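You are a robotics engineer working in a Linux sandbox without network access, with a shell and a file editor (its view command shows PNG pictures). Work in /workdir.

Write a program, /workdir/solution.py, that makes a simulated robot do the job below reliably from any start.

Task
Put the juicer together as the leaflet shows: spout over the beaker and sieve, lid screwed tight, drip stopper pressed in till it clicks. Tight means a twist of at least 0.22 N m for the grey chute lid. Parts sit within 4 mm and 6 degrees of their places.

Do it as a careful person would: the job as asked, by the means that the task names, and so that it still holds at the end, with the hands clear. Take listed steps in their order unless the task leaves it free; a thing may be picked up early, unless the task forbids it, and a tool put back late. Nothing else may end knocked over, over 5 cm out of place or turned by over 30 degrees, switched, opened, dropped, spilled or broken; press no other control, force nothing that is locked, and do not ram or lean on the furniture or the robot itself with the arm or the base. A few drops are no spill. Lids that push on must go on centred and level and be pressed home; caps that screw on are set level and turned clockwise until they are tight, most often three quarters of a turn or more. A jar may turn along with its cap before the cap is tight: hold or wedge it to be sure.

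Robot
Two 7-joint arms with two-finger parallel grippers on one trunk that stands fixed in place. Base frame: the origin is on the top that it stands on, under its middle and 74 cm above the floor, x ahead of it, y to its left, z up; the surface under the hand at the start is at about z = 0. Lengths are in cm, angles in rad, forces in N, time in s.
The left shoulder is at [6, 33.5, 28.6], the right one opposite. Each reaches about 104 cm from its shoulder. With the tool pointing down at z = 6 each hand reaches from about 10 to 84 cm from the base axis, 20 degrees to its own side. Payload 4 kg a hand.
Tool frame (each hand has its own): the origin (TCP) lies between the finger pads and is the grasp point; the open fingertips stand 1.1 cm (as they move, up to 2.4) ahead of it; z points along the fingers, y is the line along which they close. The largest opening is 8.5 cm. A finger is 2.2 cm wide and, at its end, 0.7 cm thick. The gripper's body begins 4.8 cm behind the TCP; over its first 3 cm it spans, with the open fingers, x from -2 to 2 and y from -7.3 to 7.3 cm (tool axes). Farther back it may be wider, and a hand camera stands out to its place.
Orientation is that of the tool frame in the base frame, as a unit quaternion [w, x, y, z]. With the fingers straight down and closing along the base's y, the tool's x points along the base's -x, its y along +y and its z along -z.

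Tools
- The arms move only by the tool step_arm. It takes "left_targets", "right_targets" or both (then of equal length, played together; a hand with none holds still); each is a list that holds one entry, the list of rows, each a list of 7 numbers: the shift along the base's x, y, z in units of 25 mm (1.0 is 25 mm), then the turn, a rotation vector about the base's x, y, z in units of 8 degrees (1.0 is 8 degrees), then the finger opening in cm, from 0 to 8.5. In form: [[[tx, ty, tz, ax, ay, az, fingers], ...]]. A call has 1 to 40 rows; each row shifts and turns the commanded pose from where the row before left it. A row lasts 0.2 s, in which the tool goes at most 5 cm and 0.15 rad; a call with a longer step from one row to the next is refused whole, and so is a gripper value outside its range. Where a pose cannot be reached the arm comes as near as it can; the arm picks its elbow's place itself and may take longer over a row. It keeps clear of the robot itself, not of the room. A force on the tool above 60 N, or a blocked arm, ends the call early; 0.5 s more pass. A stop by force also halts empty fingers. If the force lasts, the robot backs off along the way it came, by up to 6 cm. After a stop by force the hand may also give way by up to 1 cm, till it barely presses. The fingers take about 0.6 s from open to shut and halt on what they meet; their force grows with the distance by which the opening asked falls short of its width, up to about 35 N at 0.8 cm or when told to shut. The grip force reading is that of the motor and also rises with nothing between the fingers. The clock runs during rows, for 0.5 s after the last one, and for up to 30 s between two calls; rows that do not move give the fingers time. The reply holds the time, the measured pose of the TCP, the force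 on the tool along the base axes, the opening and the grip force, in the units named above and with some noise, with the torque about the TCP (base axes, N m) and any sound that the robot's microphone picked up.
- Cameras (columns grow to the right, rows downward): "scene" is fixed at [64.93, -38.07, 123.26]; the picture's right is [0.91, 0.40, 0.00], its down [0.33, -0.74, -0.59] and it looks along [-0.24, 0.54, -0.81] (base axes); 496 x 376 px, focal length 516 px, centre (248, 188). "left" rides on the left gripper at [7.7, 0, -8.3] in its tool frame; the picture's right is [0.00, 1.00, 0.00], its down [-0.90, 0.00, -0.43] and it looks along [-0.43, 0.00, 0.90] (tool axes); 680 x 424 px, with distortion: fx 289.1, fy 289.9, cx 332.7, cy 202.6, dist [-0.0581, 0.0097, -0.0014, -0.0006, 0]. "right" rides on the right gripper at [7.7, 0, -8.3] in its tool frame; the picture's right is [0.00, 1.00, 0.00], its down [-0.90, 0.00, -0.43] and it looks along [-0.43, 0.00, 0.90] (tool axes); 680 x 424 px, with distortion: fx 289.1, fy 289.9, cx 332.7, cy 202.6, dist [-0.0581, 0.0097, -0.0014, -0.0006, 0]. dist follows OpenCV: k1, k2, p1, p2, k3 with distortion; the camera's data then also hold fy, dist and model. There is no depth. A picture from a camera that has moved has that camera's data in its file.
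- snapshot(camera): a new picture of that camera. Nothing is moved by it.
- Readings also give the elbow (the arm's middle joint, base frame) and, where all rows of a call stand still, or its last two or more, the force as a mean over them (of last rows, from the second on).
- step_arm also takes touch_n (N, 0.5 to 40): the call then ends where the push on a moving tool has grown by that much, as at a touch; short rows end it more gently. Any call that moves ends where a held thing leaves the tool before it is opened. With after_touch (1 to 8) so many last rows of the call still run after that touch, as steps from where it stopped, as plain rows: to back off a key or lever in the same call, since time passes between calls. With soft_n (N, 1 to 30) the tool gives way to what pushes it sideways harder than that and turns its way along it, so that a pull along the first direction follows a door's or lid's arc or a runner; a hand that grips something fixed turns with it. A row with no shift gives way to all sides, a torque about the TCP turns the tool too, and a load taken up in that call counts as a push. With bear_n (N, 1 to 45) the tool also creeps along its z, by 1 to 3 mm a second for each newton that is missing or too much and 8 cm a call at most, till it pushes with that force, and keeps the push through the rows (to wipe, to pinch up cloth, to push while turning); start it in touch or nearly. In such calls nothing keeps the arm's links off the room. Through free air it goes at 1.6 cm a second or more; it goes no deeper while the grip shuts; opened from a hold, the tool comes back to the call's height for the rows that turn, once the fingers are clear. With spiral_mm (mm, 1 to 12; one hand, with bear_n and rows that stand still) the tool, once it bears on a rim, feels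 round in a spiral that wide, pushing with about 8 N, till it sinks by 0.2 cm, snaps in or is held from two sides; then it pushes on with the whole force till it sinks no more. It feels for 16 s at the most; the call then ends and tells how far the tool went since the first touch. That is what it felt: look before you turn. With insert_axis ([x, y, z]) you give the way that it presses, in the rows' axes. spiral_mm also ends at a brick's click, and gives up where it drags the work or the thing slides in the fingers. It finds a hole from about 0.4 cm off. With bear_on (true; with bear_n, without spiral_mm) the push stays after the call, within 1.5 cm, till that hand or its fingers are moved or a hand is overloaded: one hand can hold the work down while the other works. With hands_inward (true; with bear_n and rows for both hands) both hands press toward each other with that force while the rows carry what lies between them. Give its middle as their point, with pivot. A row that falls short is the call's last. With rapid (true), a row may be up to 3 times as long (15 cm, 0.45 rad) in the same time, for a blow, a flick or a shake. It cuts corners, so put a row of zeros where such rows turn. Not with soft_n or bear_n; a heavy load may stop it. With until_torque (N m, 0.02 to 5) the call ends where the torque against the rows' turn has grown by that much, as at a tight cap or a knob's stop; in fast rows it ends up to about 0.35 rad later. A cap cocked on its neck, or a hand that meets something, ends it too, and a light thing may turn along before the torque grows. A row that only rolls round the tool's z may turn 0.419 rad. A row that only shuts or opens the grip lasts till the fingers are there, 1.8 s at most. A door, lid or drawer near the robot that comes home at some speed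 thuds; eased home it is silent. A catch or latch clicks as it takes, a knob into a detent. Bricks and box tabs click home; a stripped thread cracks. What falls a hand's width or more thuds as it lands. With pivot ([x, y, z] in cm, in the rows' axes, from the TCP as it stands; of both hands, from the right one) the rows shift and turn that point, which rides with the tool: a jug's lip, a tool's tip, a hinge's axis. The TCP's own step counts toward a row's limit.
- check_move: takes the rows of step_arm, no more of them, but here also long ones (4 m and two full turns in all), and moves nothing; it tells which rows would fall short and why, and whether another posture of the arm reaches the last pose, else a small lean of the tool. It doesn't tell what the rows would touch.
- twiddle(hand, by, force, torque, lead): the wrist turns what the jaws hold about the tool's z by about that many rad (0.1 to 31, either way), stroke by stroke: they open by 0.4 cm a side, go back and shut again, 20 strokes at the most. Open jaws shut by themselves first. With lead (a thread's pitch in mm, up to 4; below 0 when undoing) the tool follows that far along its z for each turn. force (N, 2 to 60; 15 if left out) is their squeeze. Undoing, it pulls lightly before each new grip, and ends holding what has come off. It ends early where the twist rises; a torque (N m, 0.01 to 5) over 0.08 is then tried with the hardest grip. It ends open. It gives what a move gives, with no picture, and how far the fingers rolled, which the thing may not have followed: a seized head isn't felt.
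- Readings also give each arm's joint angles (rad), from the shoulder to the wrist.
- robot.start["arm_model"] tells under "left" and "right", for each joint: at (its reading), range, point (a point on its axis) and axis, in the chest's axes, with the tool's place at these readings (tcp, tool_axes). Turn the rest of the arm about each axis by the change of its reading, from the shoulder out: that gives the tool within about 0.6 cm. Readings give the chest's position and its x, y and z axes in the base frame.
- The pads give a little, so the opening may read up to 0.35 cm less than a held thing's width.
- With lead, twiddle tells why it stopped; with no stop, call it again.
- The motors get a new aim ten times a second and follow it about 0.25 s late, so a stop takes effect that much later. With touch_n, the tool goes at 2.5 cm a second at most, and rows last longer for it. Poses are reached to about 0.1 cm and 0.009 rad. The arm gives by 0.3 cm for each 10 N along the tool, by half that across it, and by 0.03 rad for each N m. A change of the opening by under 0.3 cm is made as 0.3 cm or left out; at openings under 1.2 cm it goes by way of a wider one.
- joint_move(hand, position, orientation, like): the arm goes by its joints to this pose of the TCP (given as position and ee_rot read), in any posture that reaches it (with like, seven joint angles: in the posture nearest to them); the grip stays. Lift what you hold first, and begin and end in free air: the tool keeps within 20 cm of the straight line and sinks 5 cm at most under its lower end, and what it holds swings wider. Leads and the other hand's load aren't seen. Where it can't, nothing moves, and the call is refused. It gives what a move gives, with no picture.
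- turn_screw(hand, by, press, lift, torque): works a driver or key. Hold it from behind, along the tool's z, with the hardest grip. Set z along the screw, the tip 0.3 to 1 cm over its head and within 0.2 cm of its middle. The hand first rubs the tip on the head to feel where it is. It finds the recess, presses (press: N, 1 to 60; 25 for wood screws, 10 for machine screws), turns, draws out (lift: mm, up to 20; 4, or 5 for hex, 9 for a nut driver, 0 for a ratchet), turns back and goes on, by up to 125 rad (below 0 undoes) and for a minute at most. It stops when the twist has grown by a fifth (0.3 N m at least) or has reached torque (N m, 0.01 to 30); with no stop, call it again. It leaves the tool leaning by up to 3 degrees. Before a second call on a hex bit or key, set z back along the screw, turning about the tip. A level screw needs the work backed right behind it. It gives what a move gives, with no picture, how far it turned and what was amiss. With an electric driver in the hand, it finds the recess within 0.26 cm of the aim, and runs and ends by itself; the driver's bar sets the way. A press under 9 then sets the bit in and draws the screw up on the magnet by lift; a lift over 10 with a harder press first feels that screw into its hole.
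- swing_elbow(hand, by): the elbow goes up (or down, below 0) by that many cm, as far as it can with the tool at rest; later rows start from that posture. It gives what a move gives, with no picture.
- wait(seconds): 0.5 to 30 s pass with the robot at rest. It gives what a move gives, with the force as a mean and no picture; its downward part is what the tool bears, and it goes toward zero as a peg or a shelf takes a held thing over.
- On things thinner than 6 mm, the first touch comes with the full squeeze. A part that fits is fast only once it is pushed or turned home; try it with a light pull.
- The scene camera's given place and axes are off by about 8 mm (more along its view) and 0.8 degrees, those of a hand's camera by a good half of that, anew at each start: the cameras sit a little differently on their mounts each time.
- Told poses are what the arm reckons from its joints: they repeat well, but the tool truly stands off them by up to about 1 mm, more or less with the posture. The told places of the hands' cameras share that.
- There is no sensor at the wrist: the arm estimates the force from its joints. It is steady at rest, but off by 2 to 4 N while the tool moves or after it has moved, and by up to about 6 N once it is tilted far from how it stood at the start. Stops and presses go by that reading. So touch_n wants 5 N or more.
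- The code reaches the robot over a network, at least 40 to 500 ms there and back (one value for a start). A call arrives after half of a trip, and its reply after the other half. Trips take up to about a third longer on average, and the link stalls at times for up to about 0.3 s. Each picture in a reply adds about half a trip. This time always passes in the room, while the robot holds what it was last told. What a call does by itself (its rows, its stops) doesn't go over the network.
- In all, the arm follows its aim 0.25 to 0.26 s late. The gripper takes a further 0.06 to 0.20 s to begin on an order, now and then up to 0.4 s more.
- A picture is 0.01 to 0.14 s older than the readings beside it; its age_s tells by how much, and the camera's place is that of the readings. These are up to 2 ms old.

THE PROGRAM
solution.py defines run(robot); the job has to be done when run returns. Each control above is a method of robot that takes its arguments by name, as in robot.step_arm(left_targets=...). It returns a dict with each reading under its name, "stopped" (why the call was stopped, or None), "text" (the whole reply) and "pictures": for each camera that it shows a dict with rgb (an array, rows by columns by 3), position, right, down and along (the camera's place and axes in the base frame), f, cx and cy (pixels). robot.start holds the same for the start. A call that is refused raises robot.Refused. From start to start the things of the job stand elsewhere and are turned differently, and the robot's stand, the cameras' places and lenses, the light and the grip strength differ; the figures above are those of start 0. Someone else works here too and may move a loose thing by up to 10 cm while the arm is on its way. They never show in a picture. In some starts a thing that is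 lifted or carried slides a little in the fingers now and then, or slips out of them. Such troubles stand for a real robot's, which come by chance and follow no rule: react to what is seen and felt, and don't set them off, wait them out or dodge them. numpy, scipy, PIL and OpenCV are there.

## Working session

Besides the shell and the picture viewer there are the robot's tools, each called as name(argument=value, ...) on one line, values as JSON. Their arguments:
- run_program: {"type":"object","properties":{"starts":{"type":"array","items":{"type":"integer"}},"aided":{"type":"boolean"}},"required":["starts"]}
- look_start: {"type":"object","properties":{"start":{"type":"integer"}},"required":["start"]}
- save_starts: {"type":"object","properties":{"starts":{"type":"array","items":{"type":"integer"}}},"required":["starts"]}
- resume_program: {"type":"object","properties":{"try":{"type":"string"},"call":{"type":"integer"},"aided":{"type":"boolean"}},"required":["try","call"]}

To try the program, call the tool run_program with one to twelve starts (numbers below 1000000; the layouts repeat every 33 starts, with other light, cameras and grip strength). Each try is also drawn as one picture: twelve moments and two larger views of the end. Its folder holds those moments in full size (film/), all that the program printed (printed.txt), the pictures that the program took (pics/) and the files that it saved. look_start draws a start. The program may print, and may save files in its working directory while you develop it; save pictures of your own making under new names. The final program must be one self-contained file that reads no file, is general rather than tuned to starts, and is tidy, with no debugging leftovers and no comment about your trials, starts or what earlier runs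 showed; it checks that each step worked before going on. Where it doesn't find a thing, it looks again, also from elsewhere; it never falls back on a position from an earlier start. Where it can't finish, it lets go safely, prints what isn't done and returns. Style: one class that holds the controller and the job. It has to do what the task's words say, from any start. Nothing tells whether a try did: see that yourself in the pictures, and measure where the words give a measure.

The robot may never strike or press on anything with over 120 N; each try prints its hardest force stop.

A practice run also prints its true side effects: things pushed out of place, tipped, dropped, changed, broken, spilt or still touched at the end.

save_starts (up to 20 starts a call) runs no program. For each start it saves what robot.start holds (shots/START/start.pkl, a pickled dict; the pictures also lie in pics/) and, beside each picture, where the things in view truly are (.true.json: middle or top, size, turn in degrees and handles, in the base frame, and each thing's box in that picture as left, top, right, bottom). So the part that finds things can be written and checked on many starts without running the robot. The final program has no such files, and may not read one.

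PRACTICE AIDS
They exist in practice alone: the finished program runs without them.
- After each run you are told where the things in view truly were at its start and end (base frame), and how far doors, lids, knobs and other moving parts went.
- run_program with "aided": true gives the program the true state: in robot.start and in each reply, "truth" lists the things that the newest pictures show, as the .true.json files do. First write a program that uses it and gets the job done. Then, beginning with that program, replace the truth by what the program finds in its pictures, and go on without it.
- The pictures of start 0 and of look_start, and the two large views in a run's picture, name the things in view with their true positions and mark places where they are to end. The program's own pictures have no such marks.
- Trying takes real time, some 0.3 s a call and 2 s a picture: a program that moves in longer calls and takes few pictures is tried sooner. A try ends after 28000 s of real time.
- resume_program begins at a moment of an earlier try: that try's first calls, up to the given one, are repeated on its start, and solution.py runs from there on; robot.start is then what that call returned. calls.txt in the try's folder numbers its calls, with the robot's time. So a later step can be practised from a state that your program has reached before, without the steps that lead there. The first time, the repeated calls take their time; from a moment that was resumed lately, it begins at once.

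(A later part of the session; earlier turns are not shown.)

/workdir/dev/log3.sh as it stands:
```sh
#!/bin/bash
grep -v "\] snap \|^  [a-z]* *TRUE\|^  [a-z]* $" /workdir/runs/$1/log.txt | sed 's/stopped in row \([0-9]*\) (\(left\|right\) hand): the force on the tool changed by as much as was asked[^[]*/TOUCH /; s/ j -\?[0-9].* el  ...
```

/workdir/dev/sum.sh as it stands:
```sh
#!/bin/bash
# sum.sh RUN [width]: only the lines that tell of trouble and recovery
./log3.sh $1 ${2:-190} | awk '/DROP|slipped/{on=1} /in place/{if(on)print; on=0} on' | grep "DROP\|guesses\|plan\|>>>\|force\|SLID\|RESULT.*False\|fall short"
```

```bash
cd /workdir/dev; for r in 144 147 148; do echo "== $r"; ./sum.sh 046_start$r 200 | awk '!/cannot get/ || ++n<3' | head -20; done
```

```text
== 144
   DROP stopper row 4
>>> stopper: it slipped out of the fingers
   guesses stopper 2s 0.73 [35.2 34.6  1.8] t90 | 0.58 [34.9 34.8  1.4] t0 | 0.36 [34.9 34.7  2.1] t178 | 0.15 [41.  39.1  1.8] t91 TRUE@114 [35.3, 34.6, 1.8] yaw 74.0 tilt 92 z [0.7, 2.8]
   guesses seal 2s 0.81 [40.9 33.5  1.6] t0 | 0.62 [40.9 33.5  1.6] t179 | 0.37 [41.  33.5  2. ] t93 | 0.29 [41.1 32.5  2.6] t87 TRUE@120 [41.0, 33.5, 1.6] yaw 90.0 tilt 0 z [0.9, 2.2]
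>>> stopper: the hand cannot get at it
>>> stopper: the hand cannot get at it
   guesses stopper 3s 0.75 [35.2 34.6  1.8] t90 | 0.57 [34.9 34.9  1.4] t0 | 0.35 [34.9 34.8  2.1] t178 | 0.16 [40.6 40.   1.1] t0 TRUE@128 [35.3, 34.6, 1.8] yaw 74.0 tilt 92 z [0.7, 2.8]
   guesses stopper 3s 0.73 [35.2 34.7  1.8] t90 | 0.52 [35.  34.8  1.4] t0 | 0.34 [35.  34.8  2. ] t179 | 0.15 [40.9 45.4  1.5] t93 TRUE@136 [35.3, 34.6, 1.8] yaw 74.0 tilt 92 z [0.7, 2.8]
   guesses stopper 2s 0.74 [35.2 34.6  1.8] t90 | 0.49 [34.9 34.8  1.4] t0 | 0.33 [34.9 34.8  2.1] t178 | 0.15 [40.8 45.4  1.5] t91 TRUE@144 [35.3, 34.6, 1.8] yaw 74.0 tilt 92 z [0.7, 2.8]
   guesses stopper 2s 0.73 [35.2 34.7  1.8] t90 | 0.55 [34.9 34.9  1.4] t0 | 0.33 [34.8 34.8  2. ] t179 | 0.16 [40.6 40.   1.2] t0 TRUE@152 [35.3, 34.6, 1.8] yaw 74.0 tilt 92 z [0.7, 2.8]
   guesses stopper 3s 0.74 [35.2 34.7  1.8] t90 | 0.46 [34.9 34.8  1.4] t0 | 0.31 [34.9 34.8  2. ] t180 | 0.16 [40.8 45.4  1.5] t92 TRUE@160 [35.3, 34.6, 1.8] yaw 74.0 tilt 92 z [0.7, 2.8]
>>> Not done: stopper, seal, wiper, basket, auger, lid, hopper, pusher
== 147
   DROP cup row 3
>>> cup: it slipped out of the fingers
   guesses cup 3s 0.96 [35.5 49.9  5.2] t0 | 0.54 [35.5 49.9  5.6] t177 | 0.33 [23.9 43.1  2.8] t88 | 0.32 [24.6 43.4  3.5] t88 TRUE@36 [35.5, 49.9, 5.1] yaw 94.0 tilt 0 z [0.9, 9.3]
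   guesses gate 2s 0.63 [41.  45.2  2.6] t0 | 0.63 [41.  45.2  2.6] t0 | 0.41 [41.1 44.9  2.7] t178 | 0.23 [41.9 45.4  1.5] t88 TRUE@42 [41.0, 45.3, 2.7] yaw 90.0 tilt 0 z [0.9, 4.5]
   guesses stopper 2s 0.87 [41.  39.5  2.5] t0 | 0.49 [41.  39.5  3.2] t179 | 0.47 [40.8 39.8  2.8] t89 | 0.23 [40.5 45.4  2.3] t0 TRUE@48 [41.0, 39.5, 2.4] yaw 90.0 tilt 0 z [1.2, 3.6]
   guesses lid 5s 0.77 [20.7 57.8  5. ] t0 | 0.22 [ 9.2 63.4  5.1] t126 | 0.22 [20.8 57.8  4.4] t179 | 0.22 [ 9.1 60.2  5. ] t126 TRUE@54 [20.7, 57.8, 4.9] yaw 90.0 tilt 0 z [0.9, 8.9]
   guesses hopper 6s 0.83 [33.9 58.3  3. ] t0 | 0.42 [33.3 57.2  3.6] t61 | 0.40 [35.  58.   3.7] t61 | 0.40 [32.9 58.6  3.7] t63 TRUE@60 [33.9, 58.3, 3.0] yaw 90.0 tilt 0 z [0.9, 5.1]
cup plan w 5.8 pen 0.15 take 0.00 [35.58 49.98  9.83] tilt 10 yaw -135 put 0.02 [23.53 45.09 10.36] tilt 10 yaw -120
   grip cup [ 0.   -0.06  0.34] [ 0.3 -0.4 -0.1] SLID above 1.05 true [-0.05 -0.06  0.31] tilt 1 err [0.   0.06 0.09] MOVED
>>> cup: in place
   DROP seal row 7
>>> seal: it slipped out of the fingers
   guesses seal 2s 0.87 [32.7 34.   1.6] t0 | 0.65 [32.7 34.   1.6] t180 | 0.46 [32.9 34.2  1.6] t87 | 0.36 [31.5 34.9  2.7] t90 TRUE@185 [32.6, 34.0, 1.6] yaw 90.0 tilt 180 z [0.9, 2.2]
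   guesses seal 0s  TRUE@185 [32.6, 34.0, 1.6] yaw 90.0 tilt 180 z [0.9, 2.2]
>>> seal: the hand cannot get at it
   guesses seal 2s 0.89 [32.6 34.   1.6] t0 | 0.67 [32.6 34.   1.6] t179 | 0.37 [32.6 33.9  2.5] t90 | 0.37 [33.2 34.5  1.8] t92 TRUE@193 [32.6, 34.0, 1.6] yaw 90.0 tilt 180 z [0.9, 2.2]
>>> seal: the hand cannot get at it
   guesses seal 2s 0.88 [32.6 34.   1.6] t0 | 0.67 [32.6 34.   1.6] t179 | 0.41 [32.6 34.1  2.2] t84 | 0.38 [33.2 34.5  1.7] t92 TRUE@201 [32.6, 34.0, 1.6] yaw 90.0 tilt 180 z [0.9, 2.2]
   guesses seal 3s 0.89 [32.6 34.   1.6] t0 | 0.67 [32.6 34.   1.6] t179 | 0.41 [32.6 34.1  2.3] t86 | 0.33 [32.1 34.4  2. ] t89 TRUE@209 [32.6, 34.0, 1.6] yaw 90.0 tilt 180 z [0.9, 2.2]
   guesses seal 2s 0.89 [32.6 34.   1.6] t0 | 0.67 [32.6 34.   1.6] t179 | 0.40 [32.6 34.1  2.3] t86 | 0.35 [32.2 34.4  1.9] t93 TRUE@217 [32.6, 34.0, 1.6] yaw 90.0 tilt 180 z [0.9, 2.2]
== 148
   DROP bowl row 5
>>> bowl: it slipped out of the fingers
   guesses beaker 1s 0.55 [12.9 13.5  3.5] t95 | 0.48 [13.2 13.6  3.6] t89 | 0.28 [13.5 14.5  3.8] t87 | 0.18 [13.9 13.8  5.3] t0 TRUE@93 [13.2, 13.5, 3.6] yaw 75.0 tilt 89 z [0.0, 7.1]
   guesses beaker 0s  TRUE@93 [13.2, 13.5, 3.6] yaw 75.0 tilt 89 z [0.0, 7.1]
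   guesses sieve 6s 0.58 [ 9.1 21.4  2.5] t61 | 0.30 [11.  21.3  3.1] t63 | 0.26 [10.6 21.3  3.4] t65 | 0.26 [26.  27.5  3.2] t64 TRUE@99 [9.2, 21.5, 2.4] yaw 121.0 tilt 61 z [-1.9, 6.7]
   guesses bowl 26s 0.42 [25.9 20.2  4.3] t0 | 0.35 [25.8 19.8  4.2] t0 | 0.34 [26.  20.   3.9] t176 | 0.27 [27.4 20.1  6.3] t89 TRUE@105 [26.0, 20.1, 4.6] yaw 67.0 tilt 11 z [0.0, 9.2]
   guesses bowl 116s 0.45 [25.9 20.   4.4] t0 | 0.40 [26.  20.1  4. ] t176 | 0.36 [25.9 19.6  4.4] t0 | 0.31 [27.4 19.6  6.1] t93 TRUE@111 [26.0, 20.1, 4.6] yaw 67.0 tilt 11 z [0.0, 9.2]
   guesses auger 4s 0.74 [32.5 10.4  3.9] t0 | 0.47 [32.5  9.2  2.1] t110 | 0.42 [32.2 11.7  2.1] t106 | 0.41 [31.6 11.2  2.4] t109 TRUE@119 [32.5, 10.5, 3.8] yaw 90.0 tilt 0 z [0.9, 6.7]
beaker plan w 5.8 pen 1.87 take 0.71 [16.44 11.87  4.57] tilt 29 yaw 163 put 9.44 [23.15 23.54  9.48] tilt 70 yaw -105
beaker plan w 5.6 pen 1.87 take 0.64 [14.42 12.97  4.86] tilt 25 yaw 161 put 6.20 [41.51 16.01  6.66] tilt 70 yaw -75
beaker plan w 5.8 pen 0.15 take 0.00 [41.25 17.45  9.8 ] tilt 10 yaw 165 put 0.20 [23.61 24.85 10.34] tilt 10 yaw 120
>>> beaker: it is no longer where it was
   guesses beaker 3s 0.63 [41.2 17.8  5. ] t180 | 0.45 [41.2 17.8  4.5] t0 | 0.22 [39.4 17.7  3.7] t85 | 0.22 [40.9 19.3  3.4] t89 TRUE@146 [41.2, 17.8, 5.1] yaw 180.0 tilt 180 z [0.9, 9.3]
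>>> beaker: the hand cannot get at it
>>> beaker: the hand cannot get at it
   guesses beaker 3s 0.63 [41.2 17.8  5. ] t180 | 0.44 [41.2 17.8  4.5] t0 | 0.22 [41.  19.3  3.1] t89 | 0.22 [39.4 17.7  3.7] t86 TRUE@154 [41.2, 17.8, 5.1] yaw 180.0 tilt 180 z [0.9, 9.3]
   guesses beaker 3s 0.63 [41.2 17.8  5. ] t180 | 0.43 [41.2 17.8  4.6] t0 | 0.22 [41.  19.3  3.6] t89 | 0.22 [39.3 17.7  3.6] t84 TRUE@162 [41.2, 17.8, 5.1] yaw 180.0 tilt 180 z [0.9, 9.3]
   guesses beaker 3s 0.64 [41.2 17.8  5. ] t180 | 0.44 [41.2 17.8  4.5] t0 | 0.24 [39.3 17.7  3.7] t84 | 0.24 [41.  19.2  3.6] t89 TRUE@170 [41.2, 17.8, 5.1] yaw 180.0 tilt 180 z [0.9, 9.3]
   guesses beaker 3s 0.63 [41.2 17.8  5. ] t180 | 0.45 [41.2 17.8  4.5] t0 | 0.24 [40.8 16.2  4. ] t87 | 0.24 [41.  19.3  3.6] t89 TRUE@178 [41.2, 17.8, 5.1] yaw 180.0 tilt 180 z [0.9, 9.3]
   guesses beaker 3s 0.63 [41.2 17.8  5. ] t180 | 0.44 [41.2 17.8  4.6] t0 | 0.23 [41.  19.3  3.7] t89 | 0.23 [39.3 17.7  3.7] t85 TRUE@186 [41.2, 17.8, 5.1] yaw 180.0 tilt 180 z [0.9, 9.3]
```

View /workdir/runs/046_start148/film.png

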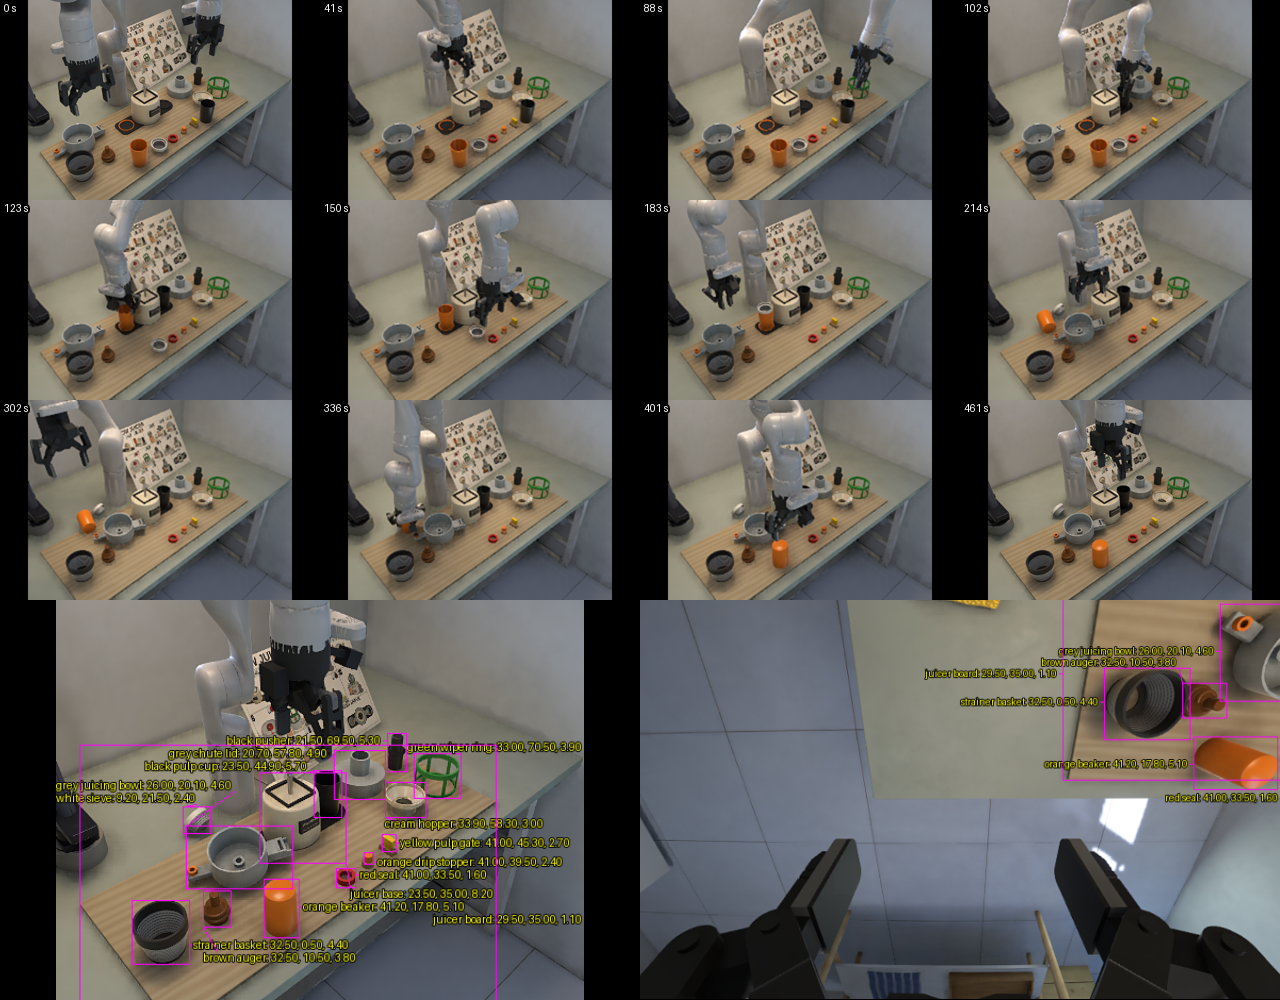

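```bash
cd /workdir && ls dev && wc -l dev/*.py && cat dev/job2.py
```

```text
arm.py
cal005.npy
cal006.npy
dbg.py
dbg2.py
e1.py
e2.py
e3.py
e4.py
e5.py
e6.py
e7.py
geom.py
job0.py
job1.py
job2.py
lib.py
log.sh
log2.sh
log3.sh
m1.py
m2.py
m3.py
m4.py
m5.py
m6.py
meas.py
mk.sh
mk2.sh
mont.py
parts.py
parts_old.py
search.py
search_old.py
shapes0.py
sum.sh
tools.py
vis.py
vis_old.py
   123 dev/arm.py
    49 dev/dbg.py
   127 dev/dbg2.py
    14 dev/e1.py
    25 dev/e2.py
    31 dev/e3.py
    30 dev/e4.py
    13 dev/e5.py
    28 dev/e6.py
    32 dev/e7.py
   151 dev/geom.py
   244 dev/job0.py
   352 dev/job1.py
   599 dev/job2.py
    45 dev/lib.py
    25 dev/m1.py
    31 dev/m2.py
    16 dev/m3.py
    14 dev/m4.py
    25 dev/m5.py
    26 dev/m6.py
    34 dev/meas.py
    14 dev/mont.py
    93 dev/parts.py
    84 dev/parts_old.py
   144 dev/search.py
   115 dev/search_old.py
    20 dev/shapes0.py
    42 dev/tools.py
   123 dev/vis.py
   123 dev/vis_old.py
  2792 total


# ---------------------------------------------------------------- the job

class Setback(Exception):
    """A step went wrong and has to be begun again."""


class Job:
    """Finds the juicer's parts with the left hand's camera and puts them together in the leaflet's order."""

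    def __init__(self, robot):
        self.robot = robot
        self.reading = robot.start
        self.jaws = {"left": 8.5, "right": 8.5}
        self.mount = np.zeros(6)                # how the left camera sits off its told place
        self.white = np.zeros(3)                # the middle tone of the room
        self.where, self.homes, self.last_seen = {}, {}, {}
        self.undone = set(SHAPES)
        self.held = self.hold = None            # the part in the fingers, and how it was meant to be taken
        self.grip = self.known_grip = None      # its pose in the tool frame: now, and after its last slide
        self.tried = []                         # tool poses in which a part could not be taken
        self.clicked = False

    # ------------------------------------------------------------ moving

    def tool(self, hand="left"):
        w, x, y, z = self.reading[hand + "_ee_rot"]
        return pose(self.reading[hand + "_position"], Rotation.from_quat([x, y, z, w]).as_matrix())

    def follow(self, path, hand="left", speed=4.0, jaws=None, rest=0, **options):
        """Moves through the poses at so many cm a row, then stands still for so many rows."""
        if jaws is not None:
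            self.jaws[hand] = jaws
        steps = []
        for frame, following in zip([self.tool(hand)] + path, path):
            step = step_between(frame, following)
            count = math.ceil(max(0.1, np.linalg.norm(step[:3]) / speed, np.linalg.norm(step[3:]) / 0.145))
            steps += [step / count] * count
        rows = [row_of(step, self.jaws[hand]) for step in steps + [np.zeros(6)] * rest]
        for first in range(0, len(rows), 40):
            self.reading = self.robot.step_arm(**{hand + "_targets": [rows[first:first + 40]]}, **options)
            stopped = self.reading["stopped"] or ""
            self.clicked |= bool(re.search("heard:.*(snap|click)", self.reading["text"]))
            if self.held:
                self.where[self.held] = self.tool() @ self.grip
                if "left the tool" in stopped or self.reading["left_opening"] < 0.5 * self.hold.width:
                    self.note_fall()
                    raise Setback("it slipped out of the fingers")
            if "left the tool" in stopped and len(path) <= 1:
                # Nothing was held: the fingertips only came off what they pressed on.
                return self.follow(path, hand, speed, **options)
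            if stopped and not options:
                raise Setback("the arm was stopped on its way")
            if stopped:
                return

    def forget(self, name):
        self.undone.add(name)
        if name in self.where:
            self.last_seen[name] = apply(self.where.pop(name), SHAPES[name].middle)

    def note_fall(self):
        """The held part has fallen, and may have knocked over whatever stood free near by."""
        fall, self.held = self.where[self.held], None
        for name in self.undone | ({"cup", "beaker", "sieve"} if "bowl" in self.undone else set()):
            if name in self.where and np.linalg.norm((self.where[name] - fall)[:2, 3]) < 15:
                self.forget(name)

    def rise(self, by, speed=2.0):
        self.follow([shifted(self.tool(), UP * by)], speed=speed)

    def set_jaws(self, opening):
        self.follow([], jaws=opening, rest=1)

    def obstacles(self, but=None):
        return [apply(frame, SHAPES[name].edges[::2, 0]) for name, frame in self.where.items() if name != but]

    def roll(self):
        return math.degrees(self.reading["left_joint angles"][6]) + 155

    def raise_elbow(self):
        """Brings the elbow back on top and unwinds the shoulder, for both drift as the hand goes round."""
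        outward = apply(self.tool(), -UP * WRIST) - SHOULDER
        joints = self.reading["left_joint angles"]
        if (abs(joints[2]) > 1.3 or abs(joints[0]) > 2.4) and not self.held:
            self.rise(max(0.0, 38 - self.tool()[2, 3]))
            like = [-math.atan2(outward[1], outward[0]), 0, 0, joints[3], 0, joints[5],
                    math.radians(posture(self.tool())[2] - 155)]
            self.reading = self.robot.joint_move(hand="left", position=self.reading["left_position"],
                                                 orientation=self.reading["left_ee_rot"], like=like)
        elif abs((self.reading["left_elbow"] - SHOULDER) @ unit(np.cross(UP, outward))) > 17:
            self.reading = self.robot.swing_elbow(hand="left", by=30)

    def travel(self, goal, jaws=None):
        """Takes the left hand and its load to the goal, over whatever stands on the way."""
        self.raise_elbow()
        # A fallen part is righted about the fingers, lest it swing out over the edge of the top.
        righting = self.held and tilt_of(self.where[self.held]) > 45
        path = arc(self.tool(), goal, self.roll(), 0 if righting else WRIST)
        hand = make_shape(boxes=gripper_boxes(self.jaws["left"]), step=3.0).edges[:, 0]
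        if self.held:
            hand = np.vstack([hand, apply(self.grip, SHAPES[self.held].edges[::8, 0])])
        others = np.vstack([points[::3] for points in self.obstacles(self.held)] + [np.zeros((1, 3))])
        ground = BOARD + 9 * (len(self.where) < len(SHAPES))
        floors = []
        for frame in path:
            body = apply(frame, hand)
            near = np.linalg.norm(body[:, None, :2] - others[:, :2], axis=2) < 4.5
            tops = np.maximum(np.where(near, others[:, 2], 0).max(1), ground)
            floors.append(frame[2, 3] + max(0.0, (tops + 2 - body[:, 2]).max()))
        heights = np.minimum(np.maximum.accumulate(floors), np.maximum.accumulate(floors[::-1])[::-1])
        heights = np.maximum(heights, np.maximum(np.r_[heights[1:], 0], np.r_[0, heights[:-1]]))
        for frame, height in zip(path, heights):
            frame[2, 3] = height
        self.follow(path + [goal], jaws=jaws)
        if apart(self.tool(), goal) > 1.8:
            raise Setback("the arm fell short")

    def within_reach(self, take, put):
        """Whether the arm can go to a fallen part, and take it from there to where it is put."""
        there = arc(shifted(self.tool(), UP * 6), take @ pose(-UP * STANDOFF), self.roll())
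        onward = arc(shifted(take, UP * 6), shifted(put, UP * 6), posture(take)[2], 0)
        path = [self.tool(), *there[::-3][::-1], take, *onward[::-2][::-1], put]
        rows = [row_of(step_between(*pair), self.jaws["left"]) for pair in zip(path, path[1:])]
        try:
            return "fall short" not in self.robot.check_move(left_targets=[rows])["text"]
        except self.robot.Refused:
            return False

    # ------------------------------------------------------------ seeing

    def look(self):
        picture = self.robot.snapshot(camera="left")["pictures"]["left"]
        return make_view(picture, self.tool(), min(8.5, self.reading["left_opening"]))

    def look_from(self, tool):
        self.travel(tool, jaws=8.5)
        return self.look()

    def camera(self, view):
        return nudged(view.told, self.mount)

    def blockers(self, but):
        return [(SHAPES[name], frame) for name, frame in self.where.items() if name != but]

    def refine(self, views, name, frame, shift, rise, tilt, spin, spreads=(4, 2.5, 1.5, 1.0, 0.7)):
        """The thing's pose near this one that fits the views best, and the share of its outline found in each."""
        shape, others = SHAPES[name], self.blockers(name)
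        middle = pose(apply(frame, shape.middle * UP))
        spin = 1e-4 if shape.is_round and abs(frame[2, 2]) > 0.9 else spin

        def place(x):
            return nudged(middle, x) @ inverse(middle) @ frame

        x, shares = fit(lambda x: [(view, self.camera(view), shape, place(x), others) for view in views],
                        (shift, shift, rise, tilt, tilt, spin), spreads)
        return place(x), shares / CLARITY.get(name, 1.0)

    def colours_on(self, view, name, frame, points):
        """The tones at those of a thing's points that the view shows."""
        camera, points = self.camera(view), apply(frame, points)
        pixels = project(view, apply(inverse(camera), points))
        shown = within(view, pixels) & unhidden(points, camera[:3, 3], [(view.hand, view.tool)] + self.blockers(name))
        return tones(sample(view.smooth, pixels[None])[0][shown]) - self.white if shown.any() else np.zeros((0, 3))

    def evidence(self, views, name, frame, shares):
        """From 0 to 1, how well outline and colour bear out that the thing is there."""
        total, weight = 0.0, 0.1
        for view, share in zip(views, shares):
            points = surface(SHAPES[name], apply(inverse(frame), self.camera(view)[:3, 3]))
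            alike = likeness(self.colours_on(view, name, frame, points), COLOURS[name])
            if len(alike):
                total += len(alike) / len(points) * share * min(1.0, np.sort(alike)[len(alike) // 3:].mean() / 0.55)
                weight += len(alike) / len(points)
        return total / weight

    def guesses(self, views, name, poses, centres, rise=0.4, tilt=1e-4):
        """The likeliest poses of a thing, each with its evidence; in doubt, it is upright."""
        balanced = [(view, self.camera(view), tones(view.smooth) - self.white) for view in views]
        found = []
        for frame in candidates(balanced, SHAPES[name], COLOURS[name], poses, centres, 0.375):
            frame, shares = self.refine(views, name, frame, 1.0, rise, max(tilt, 0.04 * (tilt_of(frame) > 6)), 0.2,
                                        (3, 2, 1.2))
            found.append((self.evidence(views, name, frame, shares) * (1 - (tilt_of(frame) / 360) ** 2), name, frame))
        return found

    def accept(self, guesses, least=0.27):
        """Believes the guesses with enough evidence, the best first, unless their place is taken."""
        for score, name, frame in sorted(guesses, key=lambda guess: -guess[0]):
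            if score < least or name in self.where:
                continue
            hosted = name in self.homes and LEAFLET[name].host in self.where and self.is_over_seat(name, frame)
            if hosted or not any(overlap((SHAPES[name], frame), other) for other in self.blockers(name)):
                self.where[name] = frame
                self.homes.setdefault(name, frame)

    def survey(self, attempt):
        """Pictures of the whole work top, from other places at each attempt."""
        ahead, yaw, lean = ((27, 180, 16), (36, -135, 10), (32, 135, 10))[attempt % 3]
        return [self.look_from(viewpoint((ahead, y, 0), 44, yaw, lean)) for y in (65, 35, 5)]

    def find_base(self, views):
        """Finds the base and, by the orange ring, its beaker side."""
        self.accept(self.guesses(views, "base", [upright((0, 0, 0), yaw) for yaw in range(0, 180, 20)], TILES))
        if "base" not in self.where:
            raise Setback("it is not to be seen")
        rim = [apply(upright((0, -10, 1.02), angle), (2.94, 0, 0)) for angle in range(0, 360, 10)]

        def orange(frame):
            seen = np.vstack([self.colours_on(view, "base", frame, rim) for view in views])
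            return (seen[:, 0] - seen[:, 1]).sum() / (len(seen) + 10)

        self.where["base"] = max((self.where["base"] @ upright((0, 0, 0), yaw) for yaw in (0, 180)), key=orange)

    def calibrate(self):
        """Looks at the base from five sides, to learn both its pose and how the camera sits on the hand."""
        base = self.where["base"]
        top = apply(base, (0, 0, 10))
        views = [self.look_from(viewpoint(top, distance, bearing(top) - roll, lean)) for distance, roll, lean in
                 ((25, 265, -5), (22, 185, -35), (32, 185, -5), (24, 115, -5), (24, 50, 30))]

        def place(x):
            return nudged(base, np.r_[x[6:9], 0, 0, x[9]])

        x, shares = fit(lambda x: [(view, nudged(view.told, x[:6]), SHAPES["base"], place(x), []) for view in views],
                        [0.4] * 3 + [0.01] * 3 + [1, 1, 1, 0.05], (8, 6, 4, 2.5, 1.5, 1, 0.7, 0.7))
        if shares.min() < 0.5:
            raise Setback("it does not look the same from all sides")
        self.mount, self.where["base"] = x[:6], place(x)

    def take_stock(self, attempt):
        self.follow([PARKED], "right")
        views = self.survey(attempt)
        self.white = np.median(np.vstack([tones(view.smooth)[~blind(view)] for view in views]), 0)
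        self.where, self.homes = {}, {}
        self.find_base(views)
        self.calibrate()
        self.accept([guess for name in LEAFLET
                     for guess in self.guesses(views, name, standing_poses(SHAPES[name]), TILES, 0.1)])

    def look_round(self, point):
        """Pictures of a place from three sides."""
        views, others = [], self.obstacles()
        for roll in sorted((70, 160, 250), reverse=self.roll() > 160):
            tools = [viewpoint(point, distance, bearing(point) - roll, lean)
                     for distance in (30, 35, 41, 48) for lean in (0, 12)]
            clear = [tool for tool in tools if strain(shifted(tool, -3 * UP), 8.5, others) < 3]
            views += [self.look_from(tool) for tool in clear[:1]]
        return views

    def find(self, name, attempt):
        """Looks for a part, standing or fallen: round where it was last seen, on its seat, then everywhere."""
        shape, found = SHAPES[name], []
        if name in self.last_seen:
            point = self.last_seen[name] * (1, 1, 0) + UP * BOARD
            seat = self.seat(name) if LEAFLET[name].host in self.where else None
            near_seat = seat is not None and np.linalg.norm((point - seat[:3, 3])[:2]) < 7
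            views = self.look_round(seat[:3, 3] if near_seat else point)
            found += self.guesses(views, name, resting_poses(shape), TILES[np.linalg.norm(TILES - point, axis=1) < 15])
< truncated lines 333-372 >
...fits, key=lambda result: result[1])
                if better > share + margin and np.abs(slid[:3]).max() < 1.5:
                    best, share, moved = slid, better, True
        self.grip = grip(best)
        self.where[name] = view.tool @ self.grip
        if moved:
            self.known_grip = self.grip
        return view

    def seat(self, name):
        return self.where[LEAFLET[name].host] @ pose(LEAFLET[name].seat)

    def above_seat(self, name):
        return (self.where[name] - self.seat(name))[2, 3]

    def is_over_seat(self, name, frame):
        """Whether a part in this pose would rest on its host, rather than beside it or sunk into it."""
        offset = apply(frame, SHAPES[name].middle) - apply(self.seat(name), SHAPES[name].middle)
        return np.linalg.norm(offset[:2]) < 4 and -0.3 < offset[2] < LEAFLET[name].entry + 3

    def is_seated(self, name, play):
        error = inverse(self.seat(name)) @ self.where[name]
        period = 360 / LEAFLET[name].spins
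        twist = 0 if SHAPES[name].is_round else (yaw_of(error) + period / 2) % period - period / 2
        return np.linalg.norm(error[:2, 3]) < 0.45 and error[2, 3] < play and max(tilt_of(error), abs(twist)) < 5.5

    def check(self, name, tool, play):
        """Looks from this pose whether the part is on its seat, or at most so far above it."""
        if apart(self.tool(), tool) > 3:
            self.travel(tool)
        views, expected = [self.look()], shifted(self.where[name], -UP * self.above_seat(name))
        frame, (share,) = self.refine(views, name, expected, 0.3, 0.15, 0.02, 0.05)
        loose, (better,) = self.refine(views, name, self.where[name], 0.5, 0.5, 0.12, 0.1)
        if better > share + 0.1 and self.is_over_seat(name, loose):
            frame, share = loose, better
        self.where[name] = frame
        if share < (0.45 if self.clicked else LEAFLET[name].shown) or not self.is_seated(name, play):
            raise Setback("it does not sit right")

    # ------------------------------------------------------------ handling

    def plan(self, name, target):
        """The easiest way to bring the part to the target: its pose and the target's, as spun, and the hold."""
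        others, lying = self.obstacles(name), tilt_of(self.where[name]) > 6
        spins = [upright((0, 0, 0), yaw) for yaw in np.arange(LEAFLET[name].spins) * 360 / LEAFLET[name].spins]

        def cost_of(tool, opening, floor):
            if abs(tool[2, 1]) > 0.4 or tool[2, 2] > -0.3:
                return np.inf
            failures = sum(apart(tool, other) < 3 for other in self.tried)
            return strain(tool, opening, others, floor) + (tool[2, 1] / 0.15) ** 2 + 6 * failures

        def easiest(frame, hold, opening):
            floor = BOARD * (apply(frame, SHAPES[name].edges[:, 0])[:, 2].min() > BOARD / 2)
            costs = [cost_of(frame @ spin @ hold.tool, opening, floor) for spin in spins]
            return min(costs), frame @ spins[np.argmin(costs)]

        plans = []
        for hold in holds(name, lying):
            take, start = easiest(self.where[name], hold, hold.gap)
            take += lying * strain(start @ hold.tool @ pose(-UP * STANDOFF), hold.gap, [])
            if take < 60:
                put, end = easiest(target, hold, hold.width + 0.8)
                plans.append((take + put + hold.penalty, start, end, hold))
        for cost, start, end, hold in sorted(plans, key=lambda entry: entry[0])[:12]:
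            if cost < 80 and (not lying or self.within_reach(start @ hold.tool, end @ hold.tool)):
                return start, end, hold
        raise Setback("the hand cannot get at it")

    def fetch(self, name, hold):
        """Looks at the part twice on the way in, and grips it."""
        points = apply(inverse(hold.tool), SHAPES[name].edges[:, 0])
        clear = fingertip(hold.width) - points[np.abs(points[:, 0]) < 3, 2].min() + 1

        def short(by):
            return self.where[name] @ hold.tool @ pose(-UP * by)

        self.tried.append(short(0))
        self.travel(short(STANDOFF), jaws=hold.gap)
        views = [self.look()]
        self.confirm(name, views)
        self.follow([short(clear)], speed=2.5)
        views.append(self.look())
        self.confirm(name, views)
        self.follow([short(clear - 0.3), short(0)], speed=0.5, touch_n=8)
        if np.linalg.norm((self.tool() - short(0))[:3, 3]) > 0.45:
            raise Setback("something is in the way of the fingers")
        self.set_jaws(hold.width - 0.4 if name == "seal" else 0)
        squash = hold.width - self.reading["left_opening"]
        if not -0.3 < squash < (1.7 if name == "seal" else 0.55 * min(1.0, hold.width)):
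            self.set_jaws(hold.gap)
            raise Setback("the fingers missed it")
        self.held, self.hold, self.tried = name, hold, []
        self.grip = self.known_grip = inverse(self.tool()) @ self.where[name]
        self.grip[1, 3] = inverse(hold.tool)[1, 3]
        self.sense_grip(fresh=True)

    def carrying(self, frame, height):
        """The tool pose that has the held part so far above this pose."""
        return shifted(frame, UP * height) @ inverse(self.grip)

    def insert(self, name, spin):
        """Lines the held part up over its seat by eye and lowers it, feeling round for the way in if it must."""
        step, seat = LEAFLET[name], self.seat(name) @ spin
        hover = step.entry + 0.9
        self.rise(3, speed=1)
        self.travel(self.carrying(seat, 4.4 if name == "seal" else hover))
        if name == "seal":
            # It squashes in a firm grip, so it gets one only when it is round the shaft.
            self.sense_grip()
            self.follow([self.carrying(seat, 4.2), self.carrying(seat, hover)], speed=0.4, touch_n=7)
            self.set_jaws(0)
        self.clicked = False
        for _ in range(6):
            view = self.sense_grip()
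            host, (share,) = self.refine([view], step.host, self.where[step.host], 0.1, 0.01, 0.001,
                                         0.01 if step.host == "bowl" else 0.001, (2.5, 1.5, 1, 0.7))
            seat = (host if share > 0.45 else self.where[step.host]) @ pose(step.seat) @ spin
            error = step_between(self.tool(), self.carrying(seat, hover))
            if np.linalg.norm(error[:3]) > 0.35 or np.linalg.norm(error[3:]) > 0.03:
                self.follow([self.carrying(seat, hover)], speed=0.5, touch_n=7)
                continue
            self.follow([self.carrying(seat, hover), self.carrying(seat, -step.push)], speed=0.3, touch_n=7)
            if self.above_seat(name) > step.play:
                self.follow([], rest=2, bear_n=10, spiral_mm=3, insert_axis=[0, 0, -1])
            self.sense_grip()
            if self.above_seat(name) < -step.push - 0.15:
                # The bowl has rocked under the push, and would toss the part if it fell back.
                self.follow([self.carrying(seat, -step.push)], speed=0.15)
            if self.above_seat(name) <= step.play:
                return
            self.follow([self.carrying(seat, hover)], speed=1.5)
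        raise Setback("it does not go in")

    def release(self):
        self.held = None
        self.set_jaws(min(8.5, max(0.6, self.hold.width - 0.1, self.reading["left_opening"]) + 0.8))

    def put_down(self, target):
        self.rise(3, speed=1)
        self.travel(self.carrying(target, 3))
        self.sense_grip()
        self.follow([self.carrying(target, 2), self.carrying(target, -0.5)], speed=0.3, touch_n=6)
        self.where[self.held] = target
        self.release()
        self.rise(7)

    def move_to(self, name, target):
        self.where[name], target, hold = self.plan(name, target)
        self.fetch(name, hold)
        self.put_down(target)

    def turn_round(self, name):
        """Lays a fallen part down anew with its top pointing outward, the way that suits the hand best."""
        frame = self.where[name]
        middle = apply(frame, SHAPES[name].middle) * (1, 1, 0)
        place = self.homes[name][:3, 3] * (1, 1, 0) if LEAFLET[name].stands else middle
        yaw = bearing(place) - math.degrees(math.atan2(frame[1, 2], frame[0, 2]))
        self.move_to(name, upright(place, yaw) @ shifted(frame, -middle))

    def level_seal(self):
        """Levels a seal that is cocked on the hub right there; pulled off, it would take the bowl along."""
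        self.where["seal"], _, hold = self.plan("seal", self.seat("seal"))
        self.fetch("seal", hold)
        self.held = None
        level = self.seat("seal") @ upright((0, 0, 0), yaw_of(inverse(self.seat("seal")) @ self.where["seal"]))
        self.set_jaws(0)
        self.follow([self.carrying(level, LEAFLET["seal"].entry + 0.1)], speed=0.15, touch_n=25)
        self.follow([self.carrying(level, 0)], speed=0.2, touch_n=12)
        self.release()
        self.rise(7)

    def press_seal(self, axes):
        """Presses the seal down with a fingertip on either side of the hub."""
        home = tips_at(apply(self.seat("seal"), UP * SHAPES["seal"].top), axes, 2.3)
        self.travel(shifted(home, UP * 6), jaws=2.3)
        self.follow([shifted(home, UP * 2), shifted(home, -UP * 0.3)], speed=0.4, touch_n=6)
        for force in (15, 45):
            self.follow([], rest=5, bear_n=force)
        self.rise(7)

    def press_stopper(self):
        """The left hand holds the bowl down by its far wall, lest it tip, while the right one presses."""
        bowl = self.where["bowl"]
        far = bowl @ upright((0, 0, 0), -20)
        pinch = far @ tips_at((0, LEAFLET["bowl"].wall, 4.6), tool_axes(180), 0.5)
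        home = bowl @ tips_at(LEAFLET["stopper"].seat + UP * SHAPES["stopper"].top, tool_axes(70), 0)
        aside = shifted(home, bowl[:3, :3] @ (4, -18, 12))
        self.travel(shifted(pinch, UP * 3), jaws=1.6)
        self.follow([pinch], speed=0.5, touch_n=8)
        self.set_jaws(0)
        if self.reading["left_opening"] < 0.25:
            raise Setback("the fingers missed the bowl's wall")
        self.follow([], rest=4, bear_n=18, bear_on=True)
        try:
            self.follow([aside, shifted(home, UP * 3)], "right", jaws=0)
            self.follow([shifted(home, -UP * 0.3)], "right", speed=0.3, touch_n=6)
            for force in (20, 33, 45):
                if not self.clicked:
                    self.follow([], "right", rest=6, bear_n=force)
            if not self.clicked:
                self.follow([shifted(self.tool("right"), -UP * 1.35)], "right", speed=0.15, rest=4)
        finally:
            self.follow([shifted(home, UP * 6), aside, PARKED], "right")
        self.set_jaws(1.6)
        self.rise(4)
        if not self.clicked:
            raise Setback("it does not click")

    def screw_lid(self, taking):
        """Turns the lid clockwise by its chute until the twist is well above what counts as tight."""
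        self.follow([taking], speed=1, jaws=LEAFLET["lid"].width + 1.6, touch_n=8)
        self.reading = self.robot.twiddle(hand="left", by=12, force=30, torque=0.32, lead=4)
        self.jaws["left"] = self.reading["left_opening"]
        tight = "torque asked for" in (self.reading["stopped"] or "")
        self.rise(7)
        if not tight:
            raise Setback("it is not tight")

    # ------------------------------------------------------------ the steps

    def put_on(self, name, attempt):
        step = LEAFLET[name]
        for other in LEAFLET:
            if other not in self.where:
                self.find(other, attempt)
        if name not in self.where:
            raise Setback("it is not to be seen")
        if name == "seal" and np.linalg.norm((self.where[name] - self.seat(name))[:2, 3]) < 1:
            if tilt_of(self.where[name]) > 6:
                self.level_seal()
            self.where[name] = self.seat(name)
        if tilt_of(self.where[name]) > 45 and not self.succeeds(name, self.plan, name, self.seat(name)):
            self.turn_round(name)
        if step.stands and tilt_of(self.where[name]) > 6:
            self.move_to(name, self.homes[name])
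        self.where[name], end, hold = self.plan(name, self.seat(name))
        above = shifted(end @ hold.tool, UP * 7)
        if not self.is_seated(name, step.play + 0.3):
            self.fetch(name, hold)
            self.insert(name, inverse(self.seat(name)) @ end)
            self.release()
            self.rise(7)
            self.check(name, above, step.play + 0.3)
        error = inverse(self.seat(name)) @ self.where[name]
        self.where[name] = self.seat(name) @ upright(error[:3, 3] * (0.5, 0.5, 0), yaw_of(error))
        if name == "seal":
            self.press_seal(above[:3, :3])
        elif name == "stopper" and not self.clicked:
            self.press_stopper()
        elif name == "lid":
            self.screw_lid(shifted(end @ hold.tool, UP * 0.45))
        else:
            return
        self.check(name, above, 0.35)

    def clear_hand(self, go_home):
        """Gets the left hand empty and up out of the way; its load goes home, or else onto what is below."""
        if self.held and go_home:
            home, others = self.homes[self.held], self.obstacles(self.held)
            spins = np.arange(LEAFLET[self.held].spins) * 360 / LEAFLET[self.held].spins
            self.put_down(min((home @ upright((0, 0, 0), yaw) for yaw in spins),
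                              key=lambda frame: strain(self.carrying(frame, 0), self.hold.gap, others)))
        elif self.held:
            self.follow([shifted(self.tool(), -UP * self.tool()[2, 3])], speed=0.5, touch_n=6)
            self.release()
        self.set_jaws(min(8.5, max(self.jaws["left"], self.reading["left_opening"] + 0.8, 1.4)))
        self.rise(min(8.0, max(0.0, 36 - self.tool()[2, 3])))

    def succeeds(self, what, action, *arguments):
        try:
            action(*arguments)
            return True
        except (Setback, self.robot.Refused) as why:
            print(f"{what}: {why}")
            return False

    def get_clear(self):
        for go_home in (True, True, False):
            if self.succeeds("hand", self.clear_hand, go_home):
                return

    def run(self):
        order, setbacks = ["base", *LEAFLET], dict.fromkeys(SHAPES, 0)
        while self.undone and not self.held and max(setbacks.values()) < 7:
            name = min(self.undone, key=order.index)
            if self.succeeds(name, self.take_stock if name == "base" else partial(self.put_on, name), setbacks[name]):
                self.undone.remove(name)
                print(f"{name}: in place")
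            else:
                setbacks[name] += 1
                self.get_clear()
                self.forget(name)
        self.get_clear()
        left = [name for name in LEAFLET if name in self.undone]
        print("Not done: " + ", ".join(left) if left else "The juicer is put together.")


def run(robot):
    Job(robot).run()
```

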